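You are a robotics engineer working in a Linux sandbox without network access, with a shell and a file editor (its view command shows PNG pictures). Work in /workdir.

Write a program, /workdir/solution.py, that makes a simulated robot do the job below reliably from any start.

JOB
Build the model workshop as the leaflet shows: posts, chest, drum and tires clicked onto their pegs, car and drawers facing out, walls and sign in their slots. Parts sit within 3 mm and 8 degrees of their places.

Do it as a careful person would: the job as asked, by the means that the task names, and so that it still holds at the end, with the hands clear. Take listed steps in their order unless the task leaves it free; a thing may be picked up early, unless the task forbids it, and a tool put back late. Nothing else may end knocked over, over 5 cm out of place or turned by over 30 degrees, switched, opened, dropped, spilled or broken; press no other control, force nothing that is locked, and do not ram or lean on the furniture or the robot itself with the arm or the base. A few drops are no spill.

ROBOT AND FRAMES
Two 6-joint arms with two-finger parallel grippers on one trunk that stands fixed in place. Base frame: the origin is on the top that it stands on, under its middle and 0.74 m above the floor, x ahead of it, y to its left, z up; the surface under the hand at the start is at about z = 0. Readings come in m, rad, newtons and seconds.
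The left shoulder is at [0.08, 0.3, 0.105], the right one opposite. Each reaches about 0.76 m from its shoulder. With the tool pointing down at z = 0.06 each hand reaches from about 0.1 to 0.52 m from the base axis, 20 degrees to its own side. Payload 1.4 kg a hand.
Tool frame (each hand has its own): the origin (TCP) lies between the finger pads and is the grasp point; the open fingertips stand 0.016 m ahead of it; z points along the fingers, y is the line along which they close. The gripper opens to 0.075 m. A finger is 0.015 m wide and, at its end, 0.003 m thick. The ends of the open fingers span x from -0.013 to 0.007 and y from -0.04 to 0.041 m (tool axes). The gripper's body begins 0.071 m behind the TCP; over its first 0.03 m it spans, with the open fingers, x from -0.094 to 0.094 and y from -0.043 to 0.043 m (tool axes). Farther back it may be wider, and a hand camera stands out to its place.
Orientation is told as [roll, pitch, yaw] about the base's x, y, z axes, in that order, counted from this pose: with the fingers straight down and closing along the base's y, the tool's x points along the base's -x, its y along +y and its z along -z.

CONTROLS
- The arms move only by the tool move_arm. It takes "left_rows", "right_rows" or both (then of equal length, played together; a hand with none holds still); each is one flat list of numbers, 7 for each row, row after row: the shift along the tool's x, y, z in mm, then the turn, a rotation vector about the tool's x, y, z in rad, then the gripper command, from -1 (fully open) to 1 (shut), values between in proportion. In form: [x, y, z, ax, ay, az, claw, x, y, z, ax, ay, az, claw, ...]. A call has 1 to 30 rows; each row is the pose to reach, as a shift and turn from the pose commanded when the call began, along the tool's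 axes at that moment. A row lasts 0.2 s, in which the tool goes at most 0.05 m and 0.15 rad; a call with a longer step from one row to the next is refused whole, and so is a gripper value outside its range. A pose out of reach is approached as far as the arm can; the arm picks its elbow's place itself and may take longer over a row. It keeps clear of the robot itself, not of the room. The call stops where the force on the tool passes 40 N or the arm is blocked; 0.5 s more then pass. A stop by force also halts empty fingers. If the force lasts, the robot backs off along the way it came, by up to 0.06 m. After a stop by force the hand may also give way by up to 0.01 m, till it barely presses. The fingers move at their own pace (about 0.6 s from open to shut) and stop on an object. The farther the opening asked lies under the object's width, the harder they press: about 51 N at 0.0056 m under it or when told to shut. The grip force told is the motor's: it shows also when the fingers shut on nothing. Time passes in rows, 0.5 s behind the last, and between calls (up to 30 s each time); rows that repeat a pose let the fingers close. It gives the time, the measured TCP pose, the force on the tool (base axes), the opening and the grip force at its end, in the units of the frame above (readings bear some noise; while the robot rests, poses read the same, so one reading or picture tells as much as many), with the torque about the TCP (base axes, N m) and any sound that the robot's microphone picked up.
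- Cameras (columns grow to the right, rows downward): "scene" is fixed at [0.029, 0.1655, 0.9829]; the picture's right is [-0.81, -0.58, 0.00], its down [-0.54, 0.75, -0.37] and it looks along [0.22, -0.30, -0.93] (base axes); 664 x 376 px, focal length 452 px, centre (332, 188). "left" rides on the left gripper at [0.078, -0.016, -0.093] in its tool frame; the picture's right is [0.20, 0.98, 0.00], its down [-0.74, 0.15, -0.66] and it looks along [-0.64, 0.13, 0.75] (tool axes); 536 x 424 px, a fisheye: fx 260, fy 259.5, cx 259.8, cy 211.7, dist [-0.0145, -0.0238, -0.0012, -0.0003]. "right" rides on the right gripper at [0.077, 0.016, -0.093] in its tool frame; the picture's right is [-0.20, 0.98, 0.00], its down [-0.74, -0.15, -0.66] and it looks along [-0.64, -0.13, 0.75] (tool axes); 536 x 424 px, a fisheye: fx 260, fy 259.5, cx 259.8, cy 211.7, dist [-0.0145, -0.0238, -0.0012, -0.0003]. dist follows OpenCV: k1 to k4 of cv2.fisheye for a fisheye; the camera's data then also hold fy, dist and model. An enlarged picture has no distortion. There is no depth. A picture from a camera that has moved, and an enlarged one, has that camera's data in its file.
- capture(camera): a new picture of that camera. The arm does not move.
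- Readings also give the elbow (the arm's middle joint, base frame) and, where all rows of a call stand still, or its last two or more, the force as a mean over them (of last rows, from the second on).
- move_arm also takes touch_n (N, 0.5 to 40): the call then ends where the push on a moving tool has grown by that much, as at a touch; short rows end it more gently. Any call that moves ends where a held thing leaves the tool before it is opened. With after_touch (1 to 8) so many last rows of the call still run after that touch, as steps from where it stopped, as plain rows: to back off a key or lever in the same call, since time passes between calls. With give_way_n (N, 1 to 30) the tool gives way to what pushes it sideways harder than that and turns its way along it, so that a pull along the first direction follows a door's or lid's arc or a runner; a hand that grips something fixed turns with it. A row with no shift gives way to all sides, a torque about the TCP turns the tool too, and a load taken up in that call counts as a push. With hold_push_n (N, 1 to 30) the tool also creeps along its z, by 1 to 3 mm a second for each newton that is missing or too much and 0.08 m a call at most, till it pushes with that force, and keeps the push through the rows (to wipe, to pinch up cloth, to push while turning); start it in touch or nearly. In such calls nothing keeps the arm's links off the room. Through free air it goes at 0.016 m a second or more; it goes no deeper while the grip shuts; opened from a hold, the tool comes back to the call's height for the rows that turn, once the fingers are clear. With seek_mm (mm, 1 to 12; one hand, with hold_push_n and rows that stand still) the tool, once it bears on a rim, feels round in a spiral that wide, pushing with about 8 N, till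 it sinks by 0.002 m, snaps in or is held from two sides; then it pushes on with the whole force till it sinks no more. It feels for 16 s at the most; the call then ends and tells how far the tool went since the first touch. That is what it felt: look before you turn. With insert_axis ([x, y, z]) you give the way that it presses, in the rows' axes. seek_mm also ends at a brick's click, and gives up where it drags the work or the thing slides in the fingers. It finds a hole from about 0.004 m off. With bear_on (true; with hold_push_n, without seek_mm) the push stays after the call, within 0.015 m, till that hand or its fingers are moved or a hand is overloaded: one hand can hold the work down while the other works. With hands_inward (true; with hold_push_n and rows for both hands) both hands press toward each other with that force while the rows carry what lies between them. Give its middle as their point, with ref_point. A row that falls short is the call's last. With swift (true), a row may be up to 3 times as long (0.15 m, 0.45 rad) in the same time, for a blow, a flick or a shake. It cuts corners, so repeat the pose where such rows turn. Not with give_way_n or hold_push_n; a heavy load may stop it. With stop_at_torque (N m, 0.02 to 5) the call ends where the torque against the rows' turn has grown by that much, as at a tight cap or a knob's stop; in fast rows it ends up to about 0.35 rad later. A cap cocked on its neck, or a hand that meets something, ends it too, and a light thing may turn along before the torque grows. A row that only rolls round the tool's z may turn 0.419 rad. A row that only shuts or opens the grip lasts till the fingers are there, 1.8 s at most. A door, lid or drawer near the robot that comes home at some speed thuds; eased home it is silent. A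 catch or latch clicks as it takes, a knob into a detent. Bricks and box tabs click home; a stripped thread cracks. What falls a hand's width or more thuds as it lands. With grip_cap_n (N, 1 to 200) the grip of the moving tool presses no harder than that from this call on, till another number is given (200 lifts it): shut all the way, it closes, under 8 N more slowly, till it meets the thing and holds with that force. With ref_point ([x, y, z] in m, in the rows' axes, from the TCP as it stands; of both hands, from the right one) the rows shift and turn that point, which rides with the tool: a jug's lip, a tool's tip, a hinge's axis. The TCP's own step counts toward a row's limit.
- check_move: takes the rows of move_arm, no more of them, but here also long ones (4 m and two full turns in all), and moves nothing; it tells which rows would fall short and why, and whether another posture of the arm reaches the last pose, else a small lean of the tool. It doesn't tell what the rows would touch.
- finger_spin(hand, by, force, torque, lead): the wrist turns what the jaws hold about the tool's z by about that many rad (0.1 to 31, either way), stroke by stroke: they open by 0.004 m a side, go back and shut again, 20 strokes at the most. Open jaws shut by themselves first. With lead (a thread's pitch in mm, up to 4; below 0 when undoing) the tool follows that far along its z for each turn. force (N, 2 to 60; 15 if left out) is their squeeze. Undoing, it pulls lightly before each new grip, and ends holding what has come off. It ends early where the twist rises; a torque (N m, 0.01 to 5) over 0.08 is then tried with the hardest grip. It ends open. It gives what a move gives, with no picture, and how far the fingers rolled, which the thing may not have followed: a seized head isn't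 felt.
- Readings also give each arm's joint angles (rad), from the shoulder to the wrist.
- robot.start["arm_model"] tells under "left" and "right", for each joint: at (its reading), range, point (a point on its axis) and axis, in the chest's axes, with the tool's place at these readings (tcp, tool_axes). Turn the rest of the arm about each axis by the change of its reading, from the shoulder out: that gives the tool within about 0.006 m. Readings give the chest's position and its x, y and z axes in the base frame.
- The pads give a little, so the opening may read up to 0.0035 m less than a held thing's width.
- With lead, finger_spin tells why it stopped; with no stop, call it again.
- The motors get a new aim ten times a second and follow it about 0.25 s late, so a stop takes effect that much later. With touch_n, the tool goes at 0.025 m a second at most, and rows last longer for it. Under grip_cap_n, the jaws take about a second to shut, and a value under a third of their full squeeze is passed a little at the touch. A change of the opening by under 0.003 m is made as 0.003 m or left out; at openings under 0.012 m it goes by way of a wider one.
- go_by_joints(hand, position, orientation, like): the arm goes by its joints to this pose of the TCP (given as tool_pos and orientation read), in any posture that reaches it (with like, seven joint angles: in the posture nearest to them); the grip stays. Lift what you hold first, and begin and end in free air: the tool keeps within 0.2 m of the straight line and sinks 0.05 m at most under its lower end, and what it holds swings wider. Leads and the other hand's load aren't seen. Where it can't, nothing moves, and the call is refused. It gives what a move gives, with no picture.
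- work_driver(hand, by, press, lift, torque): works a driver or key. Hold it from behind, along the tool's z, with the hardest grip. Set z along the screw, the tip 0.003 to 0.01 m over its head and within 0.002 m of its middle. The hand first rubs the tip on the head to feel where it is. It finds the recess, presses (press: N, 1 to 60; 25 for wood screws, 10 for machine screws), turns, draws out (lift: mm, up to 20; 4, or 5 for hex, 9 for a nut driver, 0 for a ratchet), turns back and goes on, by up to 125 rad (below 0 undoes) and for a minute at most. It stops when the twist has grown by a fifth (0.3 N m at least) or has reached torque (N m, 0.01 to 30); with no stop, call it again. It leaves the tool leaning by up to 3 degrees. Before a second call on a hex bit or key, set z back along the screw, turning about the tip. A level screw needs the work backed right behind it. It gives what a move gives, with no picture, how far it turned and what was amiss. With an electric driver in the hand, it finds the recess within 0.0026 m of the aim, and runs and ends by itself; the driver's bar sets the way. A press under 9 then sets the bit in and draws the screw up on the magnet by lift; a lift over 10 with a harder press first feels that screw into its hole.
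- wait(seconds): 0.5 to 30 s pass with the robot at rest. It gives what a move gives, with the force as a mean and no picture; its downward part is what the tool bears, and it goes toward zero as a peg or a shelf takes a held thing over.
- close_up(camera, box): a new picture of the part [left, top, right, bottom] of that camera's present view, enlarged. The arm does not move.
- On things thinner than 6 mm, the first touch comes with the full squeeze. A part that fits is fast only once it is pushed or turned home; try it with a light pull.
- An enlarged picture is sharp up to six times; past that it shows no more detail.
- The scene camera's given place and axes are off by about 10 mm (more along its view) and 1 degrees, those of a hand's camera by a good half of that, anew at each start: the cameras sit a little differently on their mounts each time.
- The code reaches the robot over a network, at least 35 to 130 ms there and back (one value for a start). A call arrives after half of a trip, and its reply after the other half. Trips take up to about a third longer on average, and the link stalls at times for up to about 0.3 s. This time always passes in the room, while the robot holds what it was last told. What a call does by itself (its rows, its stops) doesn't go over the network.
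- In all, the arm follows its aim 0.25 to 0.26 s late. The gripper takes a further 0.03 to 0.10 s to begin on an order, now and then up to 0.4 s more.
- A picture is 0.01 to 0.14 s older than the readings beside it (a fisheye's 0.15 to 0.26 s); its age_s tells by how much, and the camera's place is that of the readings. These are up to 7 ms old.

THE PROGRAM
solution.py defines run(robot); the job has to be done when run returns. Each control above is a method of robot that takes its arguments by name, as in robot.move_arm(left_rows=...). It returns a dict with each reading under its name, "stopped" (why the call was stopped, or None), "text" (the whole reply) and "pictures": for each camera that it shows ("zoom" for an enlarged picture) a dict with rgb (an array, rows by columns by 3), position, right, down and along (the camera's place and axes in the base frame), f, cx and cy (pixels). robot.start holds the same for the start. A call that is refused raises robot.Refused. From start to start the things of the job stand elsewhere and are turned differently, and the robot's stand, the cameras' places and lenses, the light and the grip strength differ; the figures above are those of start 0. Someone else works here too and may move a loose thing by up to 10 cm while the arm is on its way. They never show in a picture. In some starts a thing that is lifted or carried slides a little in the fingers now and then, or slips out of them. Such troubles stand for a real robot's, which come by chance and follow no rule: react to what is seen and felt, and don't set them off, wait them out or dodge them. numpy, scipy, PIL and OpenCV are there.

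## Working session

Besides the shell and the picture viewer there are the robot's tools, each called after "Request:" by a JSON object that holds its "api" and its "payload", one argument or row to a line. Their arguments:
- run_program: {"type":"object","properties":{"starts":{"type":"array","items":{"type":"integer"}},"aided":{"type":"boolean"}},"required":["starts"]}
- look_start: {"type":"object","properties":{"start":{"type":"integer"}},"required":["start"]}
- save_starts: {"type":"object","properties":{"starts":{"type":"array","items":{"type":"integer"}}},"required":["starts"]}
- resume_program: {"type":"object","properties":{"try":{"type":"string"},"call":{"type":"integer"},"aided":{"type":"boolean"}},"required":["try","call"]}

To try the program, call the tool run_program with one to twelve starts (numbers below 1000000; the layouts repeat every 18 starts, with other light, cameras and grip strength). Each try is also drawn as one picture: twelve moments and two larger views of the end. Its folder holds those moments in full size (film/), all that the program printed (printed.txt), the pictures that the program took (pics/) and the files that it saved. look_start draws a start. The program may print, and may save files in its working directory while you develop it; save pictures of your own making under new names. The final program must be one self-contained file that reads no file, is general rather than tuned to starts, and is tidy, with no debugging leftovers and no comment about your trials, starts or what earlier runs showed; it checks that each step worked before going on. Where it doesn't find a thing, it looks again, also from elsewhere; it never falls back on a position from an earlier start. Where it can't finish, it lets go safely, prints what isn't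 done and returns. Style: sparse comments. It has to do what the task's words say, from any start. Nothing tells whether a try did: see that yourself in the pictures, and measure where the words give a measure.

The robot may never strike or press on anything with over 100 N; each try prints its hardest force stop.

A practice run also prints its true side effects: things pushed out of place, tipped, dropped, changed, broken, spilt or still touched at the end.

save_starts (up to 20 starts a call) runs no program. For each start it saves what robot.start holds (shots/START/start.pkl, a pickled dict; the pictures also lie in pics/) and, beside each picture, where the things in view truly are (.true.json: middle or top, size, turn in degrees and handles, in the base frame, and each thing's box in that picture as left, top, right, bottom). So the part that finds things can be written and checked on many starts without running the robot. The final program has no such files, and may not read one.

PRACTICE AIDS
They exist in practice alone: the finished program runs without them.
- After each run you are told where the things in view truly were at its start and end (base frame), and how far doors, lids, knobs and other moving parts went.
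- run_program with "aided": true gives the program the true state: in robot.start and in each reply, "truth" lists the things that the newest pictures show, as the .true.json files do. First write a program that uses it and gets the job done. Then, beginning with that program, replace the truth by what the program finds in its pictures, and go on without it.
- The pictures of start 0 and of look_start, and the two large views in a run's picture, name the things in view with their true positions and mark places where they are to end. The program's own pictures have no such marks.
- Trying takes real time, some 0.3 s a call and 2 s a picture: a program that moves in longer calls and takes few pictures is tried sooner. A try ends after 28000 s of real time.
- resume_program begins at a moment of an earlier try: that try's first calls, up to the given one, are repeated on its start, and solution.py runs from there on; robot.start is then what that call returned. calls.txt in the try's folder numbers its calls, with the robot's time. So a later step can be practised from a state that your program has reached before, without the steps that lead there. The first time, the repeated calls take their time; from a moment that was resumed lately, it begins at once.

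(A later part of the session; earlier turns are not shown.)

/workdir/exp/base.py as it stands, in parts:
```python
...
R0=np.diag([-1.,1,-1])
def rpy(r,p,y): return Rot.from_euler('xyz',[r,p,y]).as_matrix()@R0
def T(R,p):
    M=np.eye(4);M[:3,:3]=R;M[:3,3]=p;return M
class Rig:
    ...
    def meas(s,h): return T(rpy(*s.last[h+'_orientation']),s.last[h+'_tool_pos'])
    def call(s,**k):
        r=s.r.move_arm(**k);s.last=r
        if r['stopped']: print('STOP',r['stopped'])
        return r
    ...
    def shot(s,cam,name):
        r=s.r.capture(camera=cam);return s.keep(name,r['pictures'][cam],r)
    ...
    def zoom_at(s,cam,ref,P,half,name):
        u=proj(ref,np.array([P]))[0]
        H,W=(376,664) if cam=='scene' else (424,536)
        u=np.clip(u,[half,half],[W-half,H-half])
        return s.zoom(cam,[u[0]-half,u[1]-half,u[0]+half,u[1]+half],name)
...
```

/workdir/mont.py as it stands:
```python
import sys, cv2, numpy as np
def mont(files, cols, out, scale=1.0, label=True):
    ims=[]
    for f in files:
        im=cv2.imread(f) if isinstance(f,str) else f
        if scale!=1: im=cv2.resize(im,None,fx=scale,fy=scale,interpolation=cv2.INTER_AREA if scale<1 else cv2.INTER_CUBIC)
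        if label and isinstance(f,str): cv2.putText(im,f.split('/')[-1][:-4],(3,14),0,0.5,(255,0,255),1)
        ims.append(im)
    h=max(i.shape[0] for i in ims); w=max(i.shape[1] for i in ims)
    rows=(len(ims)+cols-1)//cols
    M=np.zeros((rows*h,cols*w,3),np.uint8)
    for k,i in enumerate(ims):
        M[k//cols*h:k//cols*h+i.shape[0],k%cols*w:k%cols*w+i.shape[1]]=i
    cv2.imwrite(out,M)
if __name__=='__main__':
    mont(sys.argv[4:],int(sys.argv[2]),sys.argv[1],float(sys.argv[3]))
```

View /workdir/v/a.png

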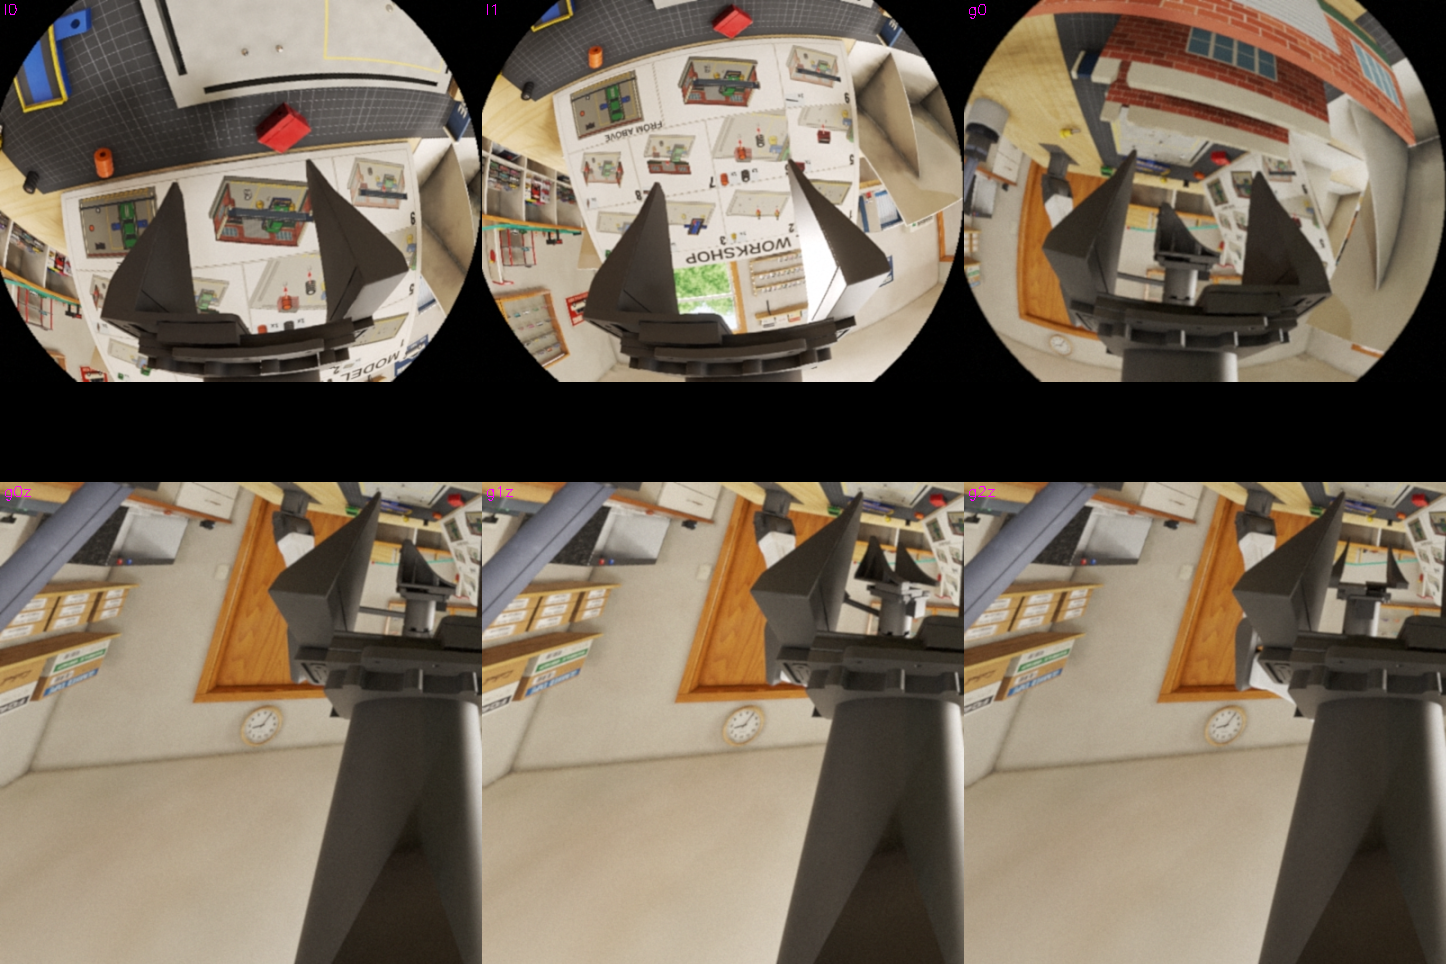

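```bash
cd /workdir; d=runs/004_start0; python3 -c "
import cv2
from mont import mont
ims=[cv2.rotate(cv2.imread(f'$d/l1_{k}.png'),cv2.ROTATE_180) for k in (5,4,3,2,1,0)]
mont(ims,3,'v/a.png')
ims=[cv2.rotate(cv2.imread(f'$d/l0_{k}.png'),cv2.ROTATE_180) for k in (5,4,3,2,1,0)]
mont(ims,3,'v/b.png')
"
```

```text
(no output)
```

View /workdir/v/a.png

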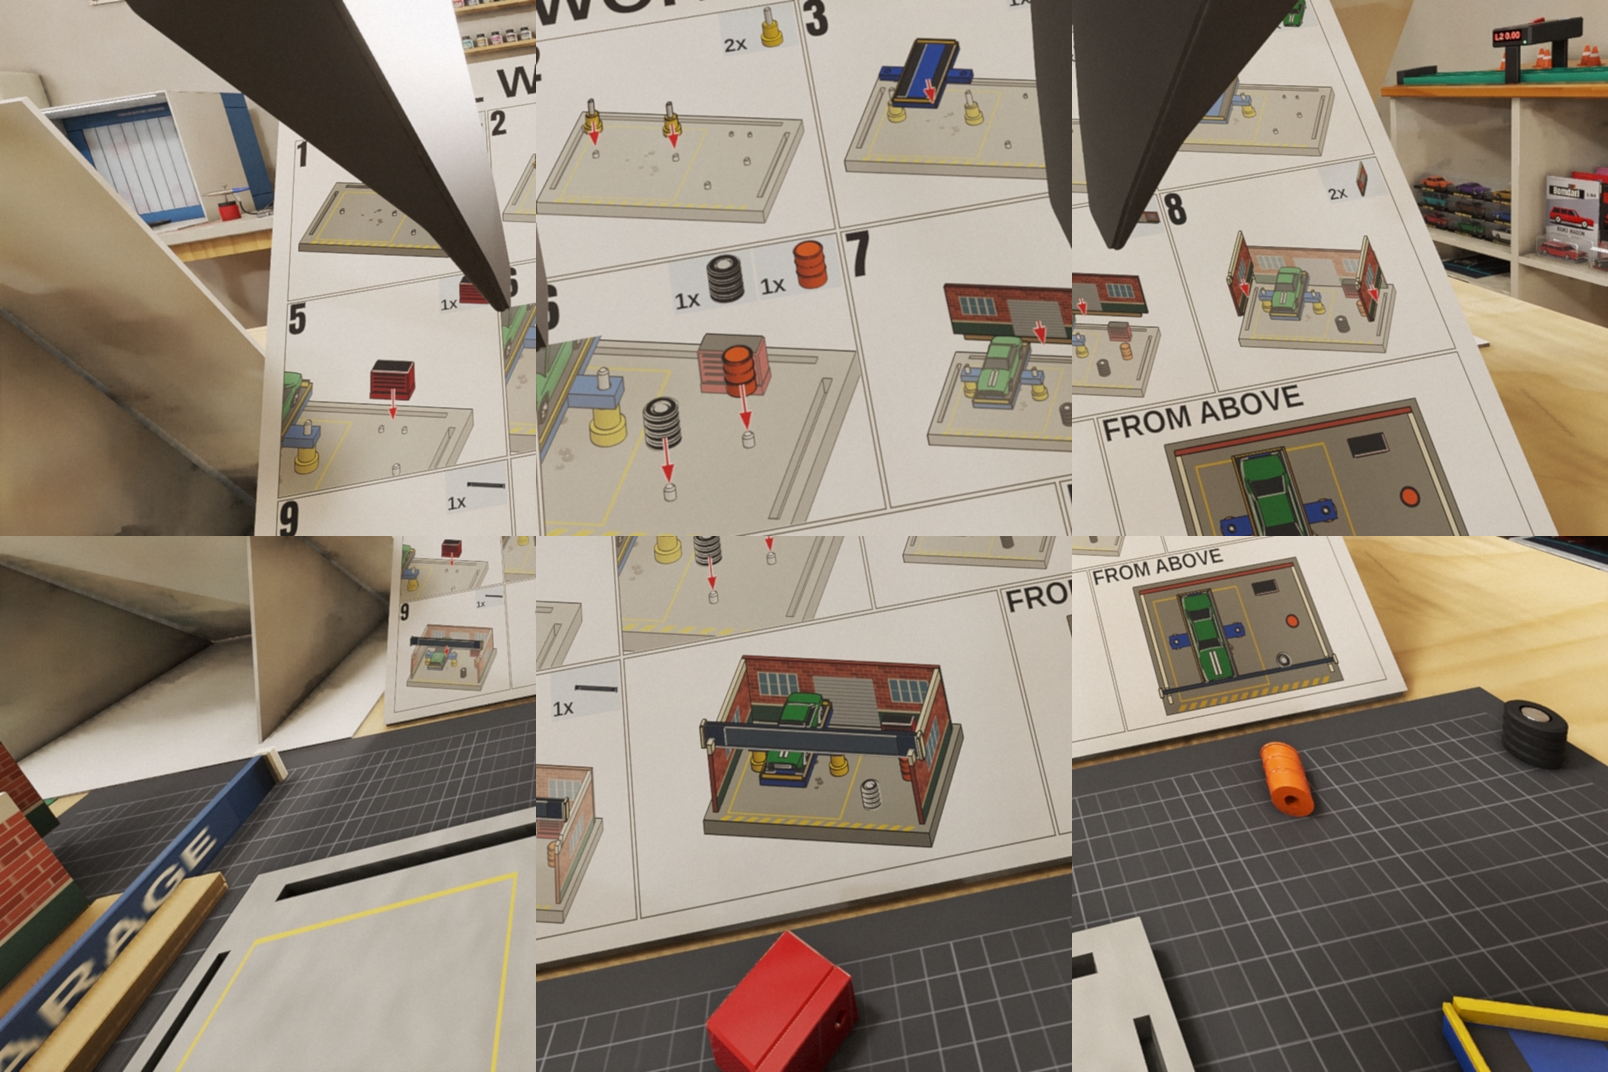

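View /workdir/v/b.png

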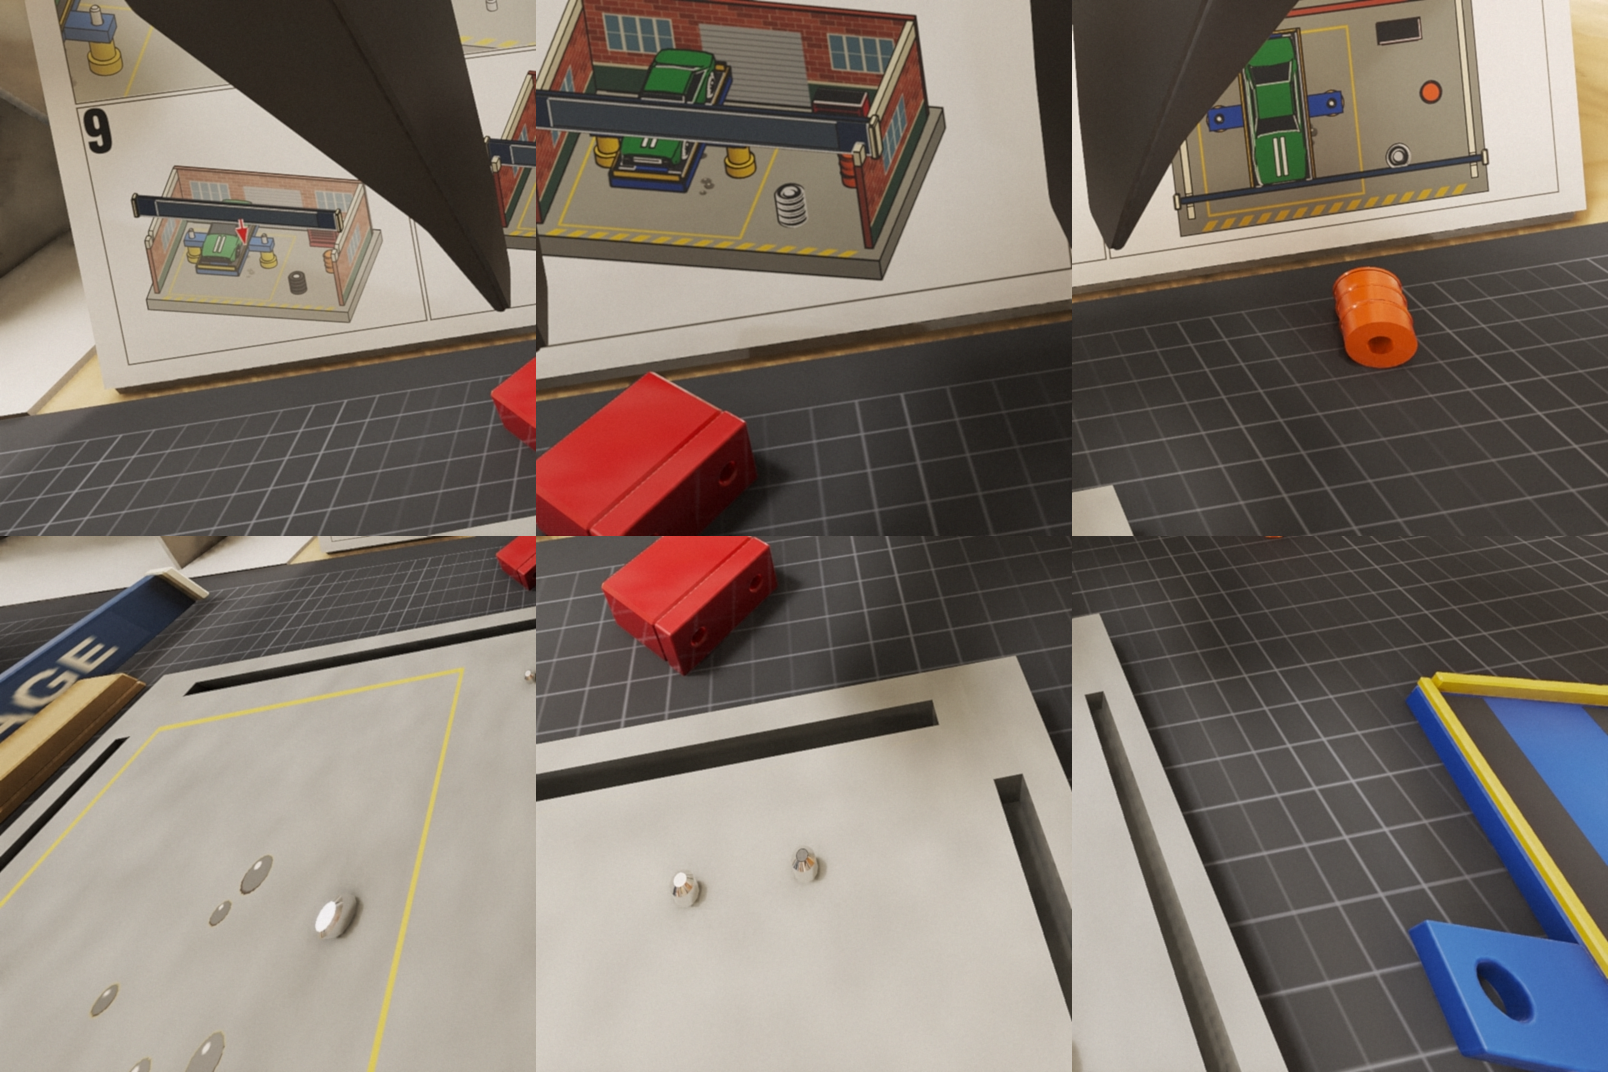

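```bash
cd /workdir; python3 - <<'E'
import pickle,numpy as np
np.set_printoptions(precision=4,suppress=True,linewidth=160)
for s in (0,1,6,9,17):
    d=pickle.load(open(f'shots/{s}/start.pkl','rb'))
    for h in('left','right'):
        m=d['arm_model'][h];P=np.array(m['point']);A=np.array(m['axis']);q=m['at'];tcp=np.array(m['tcp']);R=np.array(m['tool_axes']).T
        # wrist point
        t=np.linalg.lstsq(np.c_[A[5],-A[6]],P[6]-P[5],rcond=None)[0];W=P[5]+A[5]*t[0]
        u=P[3]-P[1];f=P[4]-P[3];w=W-P[4]
        ang=lambda v:np.arctan2(np.hypot(*v[:2])*np.sign(v[0]),v[2])
        print(s,h,P[0],np.linalg.norm(P[1][:2]-P[0][:2]).round(4),np.linalg.norm(u).round(4),np.linalg.norm(f).round(4),np.linalg.norm(w).round(4),R.T@(tcp-W),
          np.array([ang(u)-q[1],ang(f)-q[1]-q[3],(ang(w)-q[1]-q[3]-q[4]+1)%(2*np.pi)-1]),R.T@A[6],(R.T@A[5]),q[6],q[5],d['chest position'])
        p=d['pictures'][h];Rt=R
        print('     cam',Rt.T@(p['position']-tcp-d['chest position']),Rt.T@p['right'],Rt.T@p['along'],p['f'],p['fy'],p['cx'],p['cy'],p['dist'],p['rgb'].shape)
    print(d['pictures']['scene']['f'],d['pictures']['scene']['rgb'].shape)
E
```

```text
0 left [ 0.06    0.3    -0.0409] 0.02 0.264 0.2523 0.074 [0.0439 0.0001 0.1664] [-0.0001 -0.2401  0.0007] [-0.  0. -1.] [-1.    -0.008  0.   ] 0.00803 1.56521 [0.0001, 0.0, 0.105]
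     cam [ 0.0786 -0.0174 -0.0948] [0.2042 0.979  0.0009] [-0.6422  0.1333  0.7549] 260.0 259.5 259.8 211.7 [-0.0145 -0.0238 -0.0012 -0.0003] (424, 536, 3)
0 right [ 0.06   -0.3    -0.0409] 0.02 0.2641 0.2522 0.074 [ 0.044  -0.0001  0.1663] [-0.0002 -0.2399 -0.0004] [0.     0.     1.0001] [ 1.     -0.0082  0.0001] 0.0082 1.56591 [0.0001, 0.0, 0.105]
     cam [ 0.0777  0.0163 -0.0941] [-0.2016  0.9796  0.0014] [-0.6425 -0.1334  0.7546] 260.0 259.5 259.8 211.7 [-0.0145 -0.0238 -0.0012 -0.0003] (424, 536, 3)
451.9 (376, 664, 3)
1 left [ 0.06    0.3    -0.0409] 0.02 0.2641 0.2522 0.074 [ 0.0441 -0.      0.1663] [ 0.     -0.24   -0.0007] [-0. -0. -1.] [-1.     -0.0093  0.    ] 0.00925 1.56469 [-0.0, -0.0, 0.105]
     cam [ 0.0785 -0.0175 -0.0949] [ 0.2023  0.9793 -0.0011] [-0.6432  0.1338  0.754 ] 260.0 259.5 259.8 211.7 [-0.0145 -0.0238 -0.0012 -0.0003] (424, 536, 3)
1 right [ 0.06   -0.3    -0.0409] 0.02 0.2641 0.2522 0.074 [ 0.0441 -0.      0.1663] [-0.0002 -0.24   -0.0007] [0. 0. 1.] [ 1.     -0.0083 -0.    ] 0.00838 1.56731 [-0.0, -0.0, 0.105]
     cam [ 0.0774  0.0163 -0.0942] [-0.2036  0.979  -0.0016] [-0.6432 -0.1326  0.7542] 260.0 259.5 259.8 211.7 [-0.0145 -0.0238 -0.0012 -0.0003] (424, 536, 3)
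516.5 (376, 664, 3)
6 left [ 0.06    0.3    -0.0409] 0.0199 0.264 0.2523 0.074 [0.044  0.     0.1663] [-0.     -0.2402  0.    ] [ 0.     -0.     -1.0001] [-0.9788 -0.205   0.    ] 0.20647 1.56434 [0.0, -0.0001, 0.105]
     cam [ 0.0784 -0.0171 -0.0949] [0.2023 0.9793 0.0007] [-0.6435  0.1325  0.754 ] 260.0 259.5 259.8 211.7 [-0.0145 -0.0238 -0.0012 -0.0003] (424, 536, 3)
6 right [ 0.06   -0.3    -0.0409] 0.02 0.2641 0.2522 0.0741 [0.0439 0.     0.1663] [-0.0002 -0.2401 -0.0002] [0.     0.     1.0001] [ 1.     -0.0077 -0.    ] 0.00768 1.56556 [0.0, -0.0001, 0.105]
     cam [ 0.0775  0.0161 -0.0941] [-0.2036  0.9791  0.0005] [-0.6431 -0.1341  0.754 ] 260.0 259.5 259.8 211.7 [-0.0145 -0.0238 -0.0012 -0.0003] (424, 536, 3)
516.5 (376, 664, 3)
9 left [ 0.06    0.3    -0.0409] 0.02 0.2641 0.2522 0.074 [0.044  0.     0.1664] [ 0.0002 -0.2401 -0.0002] [-0.  0. -1.] [-1.     -0.0096  0.    ] 0.0096 1.56504 [-0.0, -0.0, 0.1051]
     cam [ 0.0785 -0.0173 -0.0949] [ 0.2031  0.9792 -0.0009] [-0.643   0.1341  0.7541] 260.0 259.5 259.8 211.7 [-0.0145 -0.0238 -0.0012 -0.0003] (424, 536, 3)
9 right [ 0.06   -0.3    -0.0409] 0.02 0.264 0.2522 0.0739 [0.044  0.0001 0.1663] [ 0.0001 -0.2402  0.0005] [0. 0. 1.] [ 1.     -0.0089 -0.    ] 0.00908 1.56678 [-0.0, -0.0, 0.1051]
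     cam [ 0.0774  0.0162 -0.094 ] [-0.2028  0.9792 -0.0012] [-0.6427 -0.1322  0.7546] 260.0 259.5 259.8 211.7 [-0.0145 -0.0238 -0.0012 -0.0003] (424, 536, 3)
516.5 (376, 664, 3)
17 left [ 0.06    0.3    -0.0409] 0.02 0.2641 0.2522 0.074 [0.044  0.     0.1663] [-0.     -0.24    0.0004] [-0. -0. -1.] [-1.     -0.0079  0.    ] 0.00785 1.56556 [0.0002, 0.0001, 0.1052]
     cam [ 0.0785 -0.0174 -0.0948] [0.2032 0.9791 0.0009] [-0.643   0.1328  0.7542] 260.0 259.5 259.8 211.7 [-0.0145 -0.0238 -0.0012 -0.0003] (424, 536, 3)
17 right [ 0.06   -0.3    -0.0409] 0.02 0.264 0.2522 0.074 [0.044  0.     0.1663] [-0.0002 -0.24   -0.0002] [-0.      0.0001  1.0001] [ 1.    -0.008  0.   ] 0.00803 1.57778 [0.0002, 0.0001, 0.1052]
     cam [ 0.0773  0.0162 -0.0938] [-0.2026  0.9794  0.0008] [-0.6432 -0.1336  0.754 ] 260.0 259.5 259.8 211.7 [-0.0145 -0.0238 -0.0012 -0.0003] (424, 536, 3)
516.5 (376, 664, 3)
```

```bash
cd /workdir; cat > exp/kin.py <<'E'
OFF=np.array([0.044,0,0.1663]);MIR=np.diag([1.,-1,1,1])
QLO=np.array([-2.583,-1.536,0.035,-1.536,0.035,-2.059]);QHI=np.array([3.019,2.059,3.054,1.536,3.107,2.059])
def rx(a):c,s=np.cos(a),np.sin(a);return np.array([[1,0,0],[0,c,-s],[0,s,c]])
def ry(a):c,s=np.cos(a),np.sin(a);return np.array([[c,0,s],[0,1,0],[-s,0,c]])
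def rz(a):c,s=np.cos(a),np.sin(a);return np.array([[c,-s,0],[s,c,0],[0,0,1]])
def fk(h,q):
    a=np.array([q[1],q[1]+q[2]-0.2401,q[1]+q[2]+q[3]]);L=np.array([0.264,0.2522,0.074])
    R=rz(q[0])@ry(a[2]-np.pi)@rx(np.pi/2-q[4])@rz(-q[5])@R0
    W=np.array([0.06,-0.3,0.105])+rz(q[0])@[0.02+L@np.sin(a),0,L@np.cos(a)]
    M=T(R,W+R@OFF)
    return MIR@M@MIR if h=='left' else M
def ik(h,M):
    if h=='left': M=MIR@M@MIR
    R=M[:3,:3];W=M[:3,3]-R@OFF-[0.06,-0.3,0.105]
    q1=np.arctan2(W[1],W[0]);N=rz(-q1)@R@R0
    b=np.arcsin(np.clip(N[1,2],-1,1));ph=np.arctan2(N[0,2],N[2,2]);q6=np.arctan2(-N[1,0],N[1,1])
    r=np.hypot(W[0],W[1])-0.02+0.074*np.sin(ph);z=W[2]+0.074*np.cos(ph)
    c=(r*r+z*z-0.264**2-0.2522**2)/(2*0.264*0.2522)
    if abs(c)>1: return None
    e=np.arccos(c);q2=np.arctan2(r,z)-np.arctan2(0.2522*np.sin(e),0.264+0.2522*np.cos(e))
    q=np.array([q1,q2,e+0.2401,ph+np.pi-q2-e-0.2401,b+np.pi/2,q6])
    return q if (q>=QLO).all() and (q<=QHI).all() else None
def qof(r,h): return np.delete(np.array(r[h+'_joint angles']),2)
def home(g,h,M):
    e=Rot.from_matrix(M[:3,:3]@R0).as_euler('xyz')
    g.last=g.r.go_by_joints(hand=h,position=list(map(float,M[:3,3])),orientation=list(map(float,e)));g.cmd[h]=M
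def gj(g,h,M,hold=1,**k):
    q0=ik(h,g.cmd[h]);q1=ik(h,M)
    assert q1 is not None,('unreach',M)
    n=max(1,int(np.ceil(max(np.abs(q1-q0).max()/0.09,np.linalg.norm(M[:3,3]-g.cmd[h][:3,3])/0.03))))
    Ms=[fk(h,q0+(q1-q0)*(i+1)/n) for i in range(n)]+[M]*hold
    while Ms:
        rows=[];I=np.linalg.inv(g.cmd[h])
        for X in Ms[:16]:
            D=I@X;rows+=[*map(float,D[:3,3]*1000),*map(float,Rot.from_matrix(D[:3,:3]).as_rotvec()),g.claw[h]]
        r=g.call(**{h+'_rows':rows},**k);g.cmd[h]=Ms[:16][-1];Ms=Ms[16:]
    return r
def look(cam_h,pos,tgt,roll):
    pass
E
cat > exp/e2.py <<'E'
def run(robot):
    g=Rig(robot);t0=time.time();rng=np.random.default_rng(0);L=[]
    h='right'
    home(g,h,T(rpy(0,0,0),[0.38,-0.28,0.12]))
    print(g.last['text'])
    for base in (T(rpy(0,0,0),[0.38,-0.28,0.12]),T(rpy(0,0,0.5),[0.36,-0.02,0.08]),T(rpy(0.3,-0.2,-0.8),[0.25,-0.2,0.11])):
        q0=ik(h,base);q=q0.copy()
        for i in range(45):
            sc=[0.03,0.005,0.005,0.002,0.002][i%5]
            if i%5==0: q=q0+rng.normal(size=6)*sc;dirn=rng.choice([-1,1],6)
            else: q=q+dirn*sc*rng.uniform(0.5,1.5,6)
            r=gj(g,h,fk(h,q),hold=[0,1,3][i%3])
            L.append(dict(c=q.copy(),m=qof(r,h),M=g.meas(h),f=r[h+'_contact_force'],t=r[h+'_torque'],hold=[0,1,3][i%3]))
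            if i%5==4:
                r=robot.wait(seconds=3);g.last=r
                L.append(dict(c=q.copy(),m=qof(r,h),M=g.meas(h),f=r[h+'_contact_force'],t=r[h+'_torque'],hold=15))
    pickle.dump(L,open('track.pkl','wb'))
    print(time.time()-t0)
    gj(g,'right',T(rpy(0,0,0),[0.33,-0.13,0.13]))
    gj(g,'left',T(rpy(0,0,0),[0.36,0.3,0.155]))
    for i,(p,o) in enumerate([([0.33,0.12,0.2],[0,-0.5,-1.57])]):
        print(ik('left',T(rpy(*o),p)))
    for i,o in enumerate([[0,0,0],[0,0,0.97],[0,0,-0.6]]):
        gj(g,'right',T(rpy(*o),[0.3,-0.15,0.13]))
        c=g.shot('scene',f's{i}')
        g.zoom_at('scene',c,[0.32,-0.15,0.2],55,f'sz{i}')
E
cat exp/base.py exp/kin.py exp/e2.py > solution.py; python3 - <<'E'
exec(open('/workdir/solution.py').read())
d=pickle.load(open('/workdir/shots/6/start.pkl','rb'))
for h in('left','right'):
    m=d['arm_model'][h];q=np.delete(m['at'],2);print(fk(h,q),m['tcp'],m['tool_axes'],ik(h,fk(h,q))-q)
E
```

```text
[[-1.      0.0056  0.0019  0.3884]
 [ 0.0056  1.     -0.007   0.219 ]
 [-0.0019 -0.007  -1.      0.132 ]
 [ 0.      0.      0.      1.    ]] [0.3884, 0.2189, 0.0271] [[-1.0, 0.0057, -0.0019], [0.0057, 1.0, -0.007], [0.0019, -0.007, -1.0]] [ 0.  0. -0.  0.  0. -0.]
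[[-1.      0.004   0.0063  0.3993]
 [ 0.004   1.      0.0053 -0.2975]
 [-0.0062  0.0053 -1.      0.1307]
 [ 0.      0.      0.      1.    ]] [0.3994, -0.2975, 0.0258] [[-1.0, 0.0041, -0.0063], [0.004, 1.0, 0.0052], [0.0063, 0.0052, -1.0]] [-0.  0.  0. -0.  0. -0.]
```

Request:
{"api": "run_program", "payload": {
  "starts": [8]
}}

```text
start 8: the program ran to its end; ended at 263 s after 175 calls; force stops 0; side effects: none; picture: runs/005_start8/film.png
truly, at the start (base frame, m): workshop floor slab middle [0.286, -0.005, 0.013], turned 1.0 degrees; long brick wall middle [0.325, 0.271, 0.051], turned 4.0 degrees; notched brick wall middle [0.329, 0.226, 0.051], turned 4.0 degrees; notched brick wall middle [0.332, 0.181, 0.051], turned 4.0 degrees; workshop sign middle [0.336, 0.137, 0.021], turned 4.0 degrees; lift deck middle [0.399, -0.181, 0.009], turned -122.0 degrees; show coupe middle [0.433, -0.371, 0.015], turned 57.0 degrees; lift post middle [0.204, -0.138, 0.008], turned 164.0 degrees; lift post middle [0.268, -0.315, 0.009], turned 63.0 degrees; tool chest middle [0.272, -0.218, 0.01], turned -78.0 degrees; oil drum middle [0.348, -0.364, 0.01], turned 115.0 degrees; tire stack middle [0.274, -0.37, 0.013], turned -57.0 degrees; dashboard middle [0.327, 0.379, 0.017], turned -86.0 degrees; push bar middle [0.411, 0.4, 0.01], turned -86.0 degrees; flat box leaflet middle [0.563, 0.332, 0.133], turned 94.0 degrees; windshield middle [0.233, 0.367, 0.015], turned -86.0 degrees
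truly, at the end (base frame, m): workshop floor slab middle [0.223, 0.019, 0.013], turned 2.0 degrees; long brick wall middle [0.325, 0.271, 0.051], turned 4.0 degrees; notched brick wall middle [0.329, 0.226, 0.051], turned 4.0 degrees; notched brick wall middle [0.332, 0.181, 0.051], turned 4.0 degrees; workshop sign middle [0.336, 0.137, 0.021], turned 4.0 degrees; lift deck middle [0.399, -0.181, 0.009], turned -122.0 degrees; show coupe middle [0.433, -0.371, 0.015], turned 57.0 degrees; lift post middle [0.204, -0.138, 0.008], turned 164.0 degrees; lift post middle [0.268, -0.315, 0.009], turned 63.0 degrees; tool chest middle [0.272, -0.218, 0.01], turned -78.0 degrees; oil drum middle [0.348, -0.364, 0.01], turned 115.0 degrees; tire stack middle [0.274, -0.37, 0.013], turned -57.0 degrees; dashboard middle [0.327, 0.379, 0.017], turned -86.0 degrees; push bar middle [0.411, 0.4, 0.01], turned -86.0 degrees; windshield middle [0.233, 0.367, 0.015], turned -86.0 degrees; pickup bed middle [0.321, 0.464, 0.014], turned -86.0 degrees
clock: 0.9
left_tool_pos: [0.3968, 0.2977, 0.1485]
left_orientation: [-0.002, 0.004, 0.005]
left_contact_force: [-1.3, 0.1, -0.3]
left_torque: [0.0, 0.01, 0.02]
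left_width: 0.0751
left_gripper_force: 0.0
left_joint angles: [0.005, 0.443, 0.0, 1.189, 1.513, 1.569, 0.009]
left_elbow: [0.193, 0.299, 0.344]
right_tool_pos: [0.3796, -0.2801, 0.1193]
right_orientation: [0.003, 0.009, 0.002]
right_contact_force: [3.2, -0.1, 0.6]
right_torque: [0.04, 0.02, 0.04]
right_width: 0.0751
right_gripper_force: 0.1
right_joint angles: [0.054, 0.365, 0.0, 1.415, 1.37, 1.567, 0.051]
right_elbow: [0.1741, -0.294, 0.352]
chest position: [-0.0, 0.0, 0.1051]
chest axes: [[1.0, 0.0, 0.0], [0.0, 1.0, 0.0], [0.0, 0.0, 1.0]]
159.05781722068787
[ 0.4751  0.0895  1.4365  1.3703  1.1306 -1.0397]
```

```bash
cd /workdir; cat > lib0.py <<'E'
exec(open('/workdir/exp/base.py').read());exec(open('/workdir/exp/kin.py').read())
E
python3 - <<'E'
exec(open('/workdir/lib0.py').read())
L=pickle.load(open('runs/005_start8/track.pkl','rb'))
pc=None;pm=None
for i,l in enumerate(L[:18]+L[54:72]):
    m=ik('right',l['M'])
    if pc is not None:
        print(l['hold'],'dc',np.round((l['c']-pc)*1000).astype(int),'dm',np.round((l['m']-pm)*1000).astype(int),'e',np.round((l['m']-l['c'])*1000).astype(int),'ep',np.round((l['M'][:3,3]-fk('right',l['c'])[:3,3])*1000,1),'dp',np.round((l['M'][:3,3]-pM[:3,3])*1000,1),l['f'])
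    pc=l['c'];pm=l['m'];pM=l['M']
for b in range(3):
    E=np.array([l['m']-l['c'] for l in L[b*54:b*54+54]])*1000
    print(np.percentile(E,[0,10,50,90,100],axis=0).round(1))
E
d=runs/005_start8; python3 mont.py v/a.png 2 1.3 $d/sz?.png
```

```text
1 dc [7 7 3 7 3 6] dm [ 9  0 11  0  0  3] e [ 2 -4  4 -4  3 -4] ep [ 0.2 -0.1 -0. ] dp [-2.6  2.4 -2.4] [1.5, -1.0, 0.8]
3 dc [3 7 5 4 5 3] dm [ 4 11  3  6  2  4] e [ 3  0  2 -2  0 -3] ep [-0.1  1.  -0.1] dp [-2.5  1.3 -2.9] [-0.5, -1.3, 0.5]
0 dc [1 2 2 2 2 3] dm [0 1 4 1 2 5] e [ 2 -2  4 -4  0 -1] ep [-0.1  0.5 -0.4] dp [-1.  -0.3 -1.3] [-3.5, 0.3, -0.9]
1 dc [3 2 2 2 2 1] dm [ 3  0  3  0  0 -2] e [ 2 -4  4 -6 -2 -4] ep [0.7 0.7 0.4] dp [-0.4  0.8 -0.2] [-0.7, 0.2, 0.4]
15 dc [0 0 0 0 0 0] dm [0 0 0 0 0 0] e [ 2 -4  4 -6 -2 -4] ep [0.7 0.7 0.4] dp [0. 0. 0.] [1.0, -1.5, 1.4]
3 dc [ -2  -8 -21 -38   1   0] dm [ -3   0 -29 -29  -2   2] e [ 1  4 -4  3 -5 -1] ep [ 0.2  0.8 -0.2] dp [13.6  0.1  3.9] [1.8, 0.2, 0.2]
0 dc [ 5 -4  4  7 -4 -6] dm [  3 -10  14   0   0   0] e [-2 -2  6 -4 -1  4] ep [ 0.3 -0.1 -0.3] dp [-2.9  1.   0.5] [3.1, 0.3, 1.1]
1 dc [ 3 -7  6  4 -7 -3] dm [ 4  0 -2  5 -3 -2] e [-1  5 -3 -3  3  5] ep [ 1.3 -0.5 -0.9] dp [-1.6  1.4  0.3] [1.7, 0.0, -0.1]
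3 dc [ 2 -1  2  3 -1 -1] dm [ 1 -4  3  3 -2 -2] e [-1  2 -2 -2  2  4] ep [ 0.6 -0.3 -0.6] dp [-1.9  0.8  0.4] [1.4, -0.8, 0.1]
0 dc [ 2 -1  1  2 -2 -2] dm [2 0 2 2 0 0] e [-1  3 -1 -2  4  6] ep [ 1.3 -0.5 -0.6] dp [-0.2  0.5  0.3] [4.1, 0.5, 1.0]
15 dc [0 0 0 0 0 0] dm [ 0  0 -2  0  0  0] e [-1  3 -3 -2  4  6] ep [ 1.3 -0.5 -0.7] dp [ 0.   0.  -0.1] [2.9, -0.3, 1.0]
1 dc [ 19  47  -6 -62  19   9] dm [ 19  42  -1 -57   7   0] e [-1 -1  2  3 -8 -2] ep [-0.7  0.7  0.3] dp [ 14.    6.2 -14.9] [-2.2, -0.4, -0.5]
3 dc [-5 -6 -7  7 -5 -6] dm [ -2   0 -11   3   2   0] e [ 1  4 -2 -2 -2  4] ep [ 0.6  1.1 -1. ] dp [ 1.5 -0.6  2.4] [-1.8, -1.2, -0.9]
0 dc [-5 -5 -6  5 -6 -6] dm [-5 -5 -2  2 -4 -1] e [ 1  4  3 -4  1  9] ep [ 0.2  0.7 -2.1] dp [ 0.1 -1.3  2.1] [-0.9, 0.0, -1.7]
1 dc [-3 -1 -2  3 -3 -1] dm [-1  0 -7  5  0  0] e [ 3  5 -2 -2  4 10] ep [ 0.5  0.8 -1.3] dp [ 0.3 -0.4  1.8] [0.0, 0.2, -1.3]
3 dc [-3 -3 -3  1 -3 -3] dm [-4 -4 -3  2 -2 -7] e [ 2  4 -2 -1  4  6] ep [ 0.9  0.3 -1.2] dp [ 0.8 -1.   1.7] [-0.6, 0.7, -0.9]
15 dc [0 0 0 0 0 0] dm [0 0 0 0 0 0] e [ 2  4 -2 -1  4  6] ep [ 0.9  0.3 -1.2] dp [0. 0. 0.] [-0.4, -0.1, -1.2]
0 dc [ 659  401 -496  131    7  177] dm [ 660  386 -473  117    0  169] e [  3 -11  21 -15  -2  -2] ep [-1.1  0.3 -0.6] dp [-38.8 254.1 -32. ] [-0.6, -0.4, -0.3]
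1 dc [-5  7  7  4 -3  4] dm [-7  5  3  5 -1  0] e [  1 -12  16 -15   0  -6] ep [-0.2  0.6  0.7] dp [-0.1 -2.6 -2.5] [0.4, -0.4, 1.1]
3 dc [-6  5  5  3 -6  4] dm [-7 14 -7 14 -6  5] e [ 0 -3  4 -4  0 -5] ep [-0.2 -0.1 -0. ] dp [-0.6 -3.  -3.4] [-3.7, -3.4, -1.5]
0 dc [-1  3  2  2 -3  1] dm [ 0 -1 11 -4  0  0] e [  2  -7  13 -10   3  -6] ep [-0.2 -0.4 -0.5] dp [-0.7 -1.  -1.8] [2.9, 2.2, 1.1]
1 dc [-2  2  1  2 -2  2] dm [  0   8 -12  11   0   4] e [ 4  0 -1 -1  5 -4] ep [0.  0.5 0.2] dp [ 0.  -0.1 -0.1] [-0.8, -0.8, 0.3]
15 dc [0 0 0 0 0 0] dm [0 0 0 0 0 0] e [ 4  0 -1 -1  5 -4] ep [0.  0.5 0.2] dp [0. 0. 0.] [-0.2, -0.5, -0.5]
3 dc [  5 -10   9 -16  11 -18] dm [  2  -7  12 -16   6 -11] e [ 1  2  2 -1 -1  3] ep [-0.3  0.  -1.5] dp [ 1.5  0.3 -0.8] [-1.7, -0.9, 0.5]
0 dc [-5  3 -6  6  6 -6] dm [-7  0  0  0  0 -3] e [-1  0  8 -7 -6  6] ep [-0.9  0.8 -1.7] dp [ 1.5 -1.8  0.3] [-1.3, 0.3, -1.5]
1 dc [-3  4 -5  4  7 -7] dm [-2 -1  0  2  7 -9] e [  0  -5  14 -10  -7   4] ep [-1.4  0.9 -1.4] dp [ 1.3 -2.   0.1] [3.5, 3.1, 1.2]
3 dc [-1  2 -2  1  2 -2] dm [0 1 0 0 0 0] e [  2  -6  16 -11  -8   6] ep [-2.1  1.3 -1.3] dp [ 0.  -0.2 -0.2] [3.2, 2.0, 0.9]
0 dc [-3  2 -1  3  2 -2] dm [-4  0  0  0  3 -4] e [  0  -8  18 -14  -8   4] ep [-1.5  1.  -0.8] dp [ 1.4 -1.7  0.3] [2.7, 3.9, 0.7]
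15 dc [0 0 0 0 0 0] dm [0 0 2 0 0 0] e [  0  -8  20 -14  -8   4] ep [-1.8  0.9 -1.3] dp [-0.3 -0.1 -0.5] [2.6, 1.3, 0.5]
1 dc [  2 -50  25  -2  24 -26] dm [  6 -43  15   5  28 -22] e [ 5 -1  9 -7 -4  8] ep [-1.8  1.5 -1.4] dp [ 0.  -5.3 13.8] [4.8, 4.3, 1.5]
3 dc [ 4 -6  6 -6 -3 -4] dm [ 0 -7  9 -3  0 -2] e [ 1 -2 13 -4 -1 11] ep [-1.7 -0.3 -1.8] dp [-0.8 -0.3  0.6] [3.4, 3.2, 1.6]
0 dc [ 5 -5  3 -3 -7 -3] dm [ 5 -4 -2 -2 -7 -7] e [ 1 -1  8 -2  0  7] ep [-1.3 -0.8 -1.7] dp [-1.5  2.   1.1] [-2.5, -2.6, -1.7]
1 dc [ 3 -3  2 -2 -3 -2] dm [2 0 0 0 0 0] e [0 1 6 0 2 9] ep [-0.7 -0.9 -1.7] dp [-0.3  1.   0.6] [2.8, 0.9, -0.9]
3 dc [ 3 -3  2 -3 -3 -1] dm [ 1 -3  2 -5 -3 -5] e [-1  1  6 -3  2  6] ep [-0.1 -0.7 -1.7] dp [-0.2  1.5  0.4] [4.1, 3.0, 1.1]
15 dc [0 0 0 0 0 0] dm [0 0 0 0 0 0] e [-1  1  6 -3  2  6] ep [-0.1 -0.7 -1.7] dp [0. 0. 0.] [3.7, 3.4, 0.7]
[[-3.1 -8.  -6.5 -8.1 -8.5 -8. ]
 [-1.4 -4.9 -3.3 -6.3 -5.6 -5.9]
 [-0.1 -0.2  1.  -2.1  1.5 -0.6]
 [ 2.1  4.2  6.4  3.1  5.3  6.5]
 [ 3.5  6.6  8.6  6.3  7.3 10. ]]
[[ -2.  -12.3  -8.6 -15.4  -8.3  -8.6]
 [ -0.9  -7.9  -0.6 -10.6  -6.1  -5.8]
 [  1.1  -1.3   8.8  -2.5  -0.1   3.2]
 [  3.3   2.1  16.3   1.6   5.7   8.6]
 [  4.7  10.5  20.8   8.3   8.4  10.7]]
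[[ -5.8  -7.7  -2.   -7.  -10.3  -9.6]
 [ -4.1  -5.7   0.4  -5.3  -6.8  -3.3]
 [  1.6  -2.7   2.9   1.6  -1.6   1.2]
 [  5.2   1.    7.3   5.6   4.6   6.6]
 [  7.4   4.5   9.5   7.    7.6  11.2]]
```

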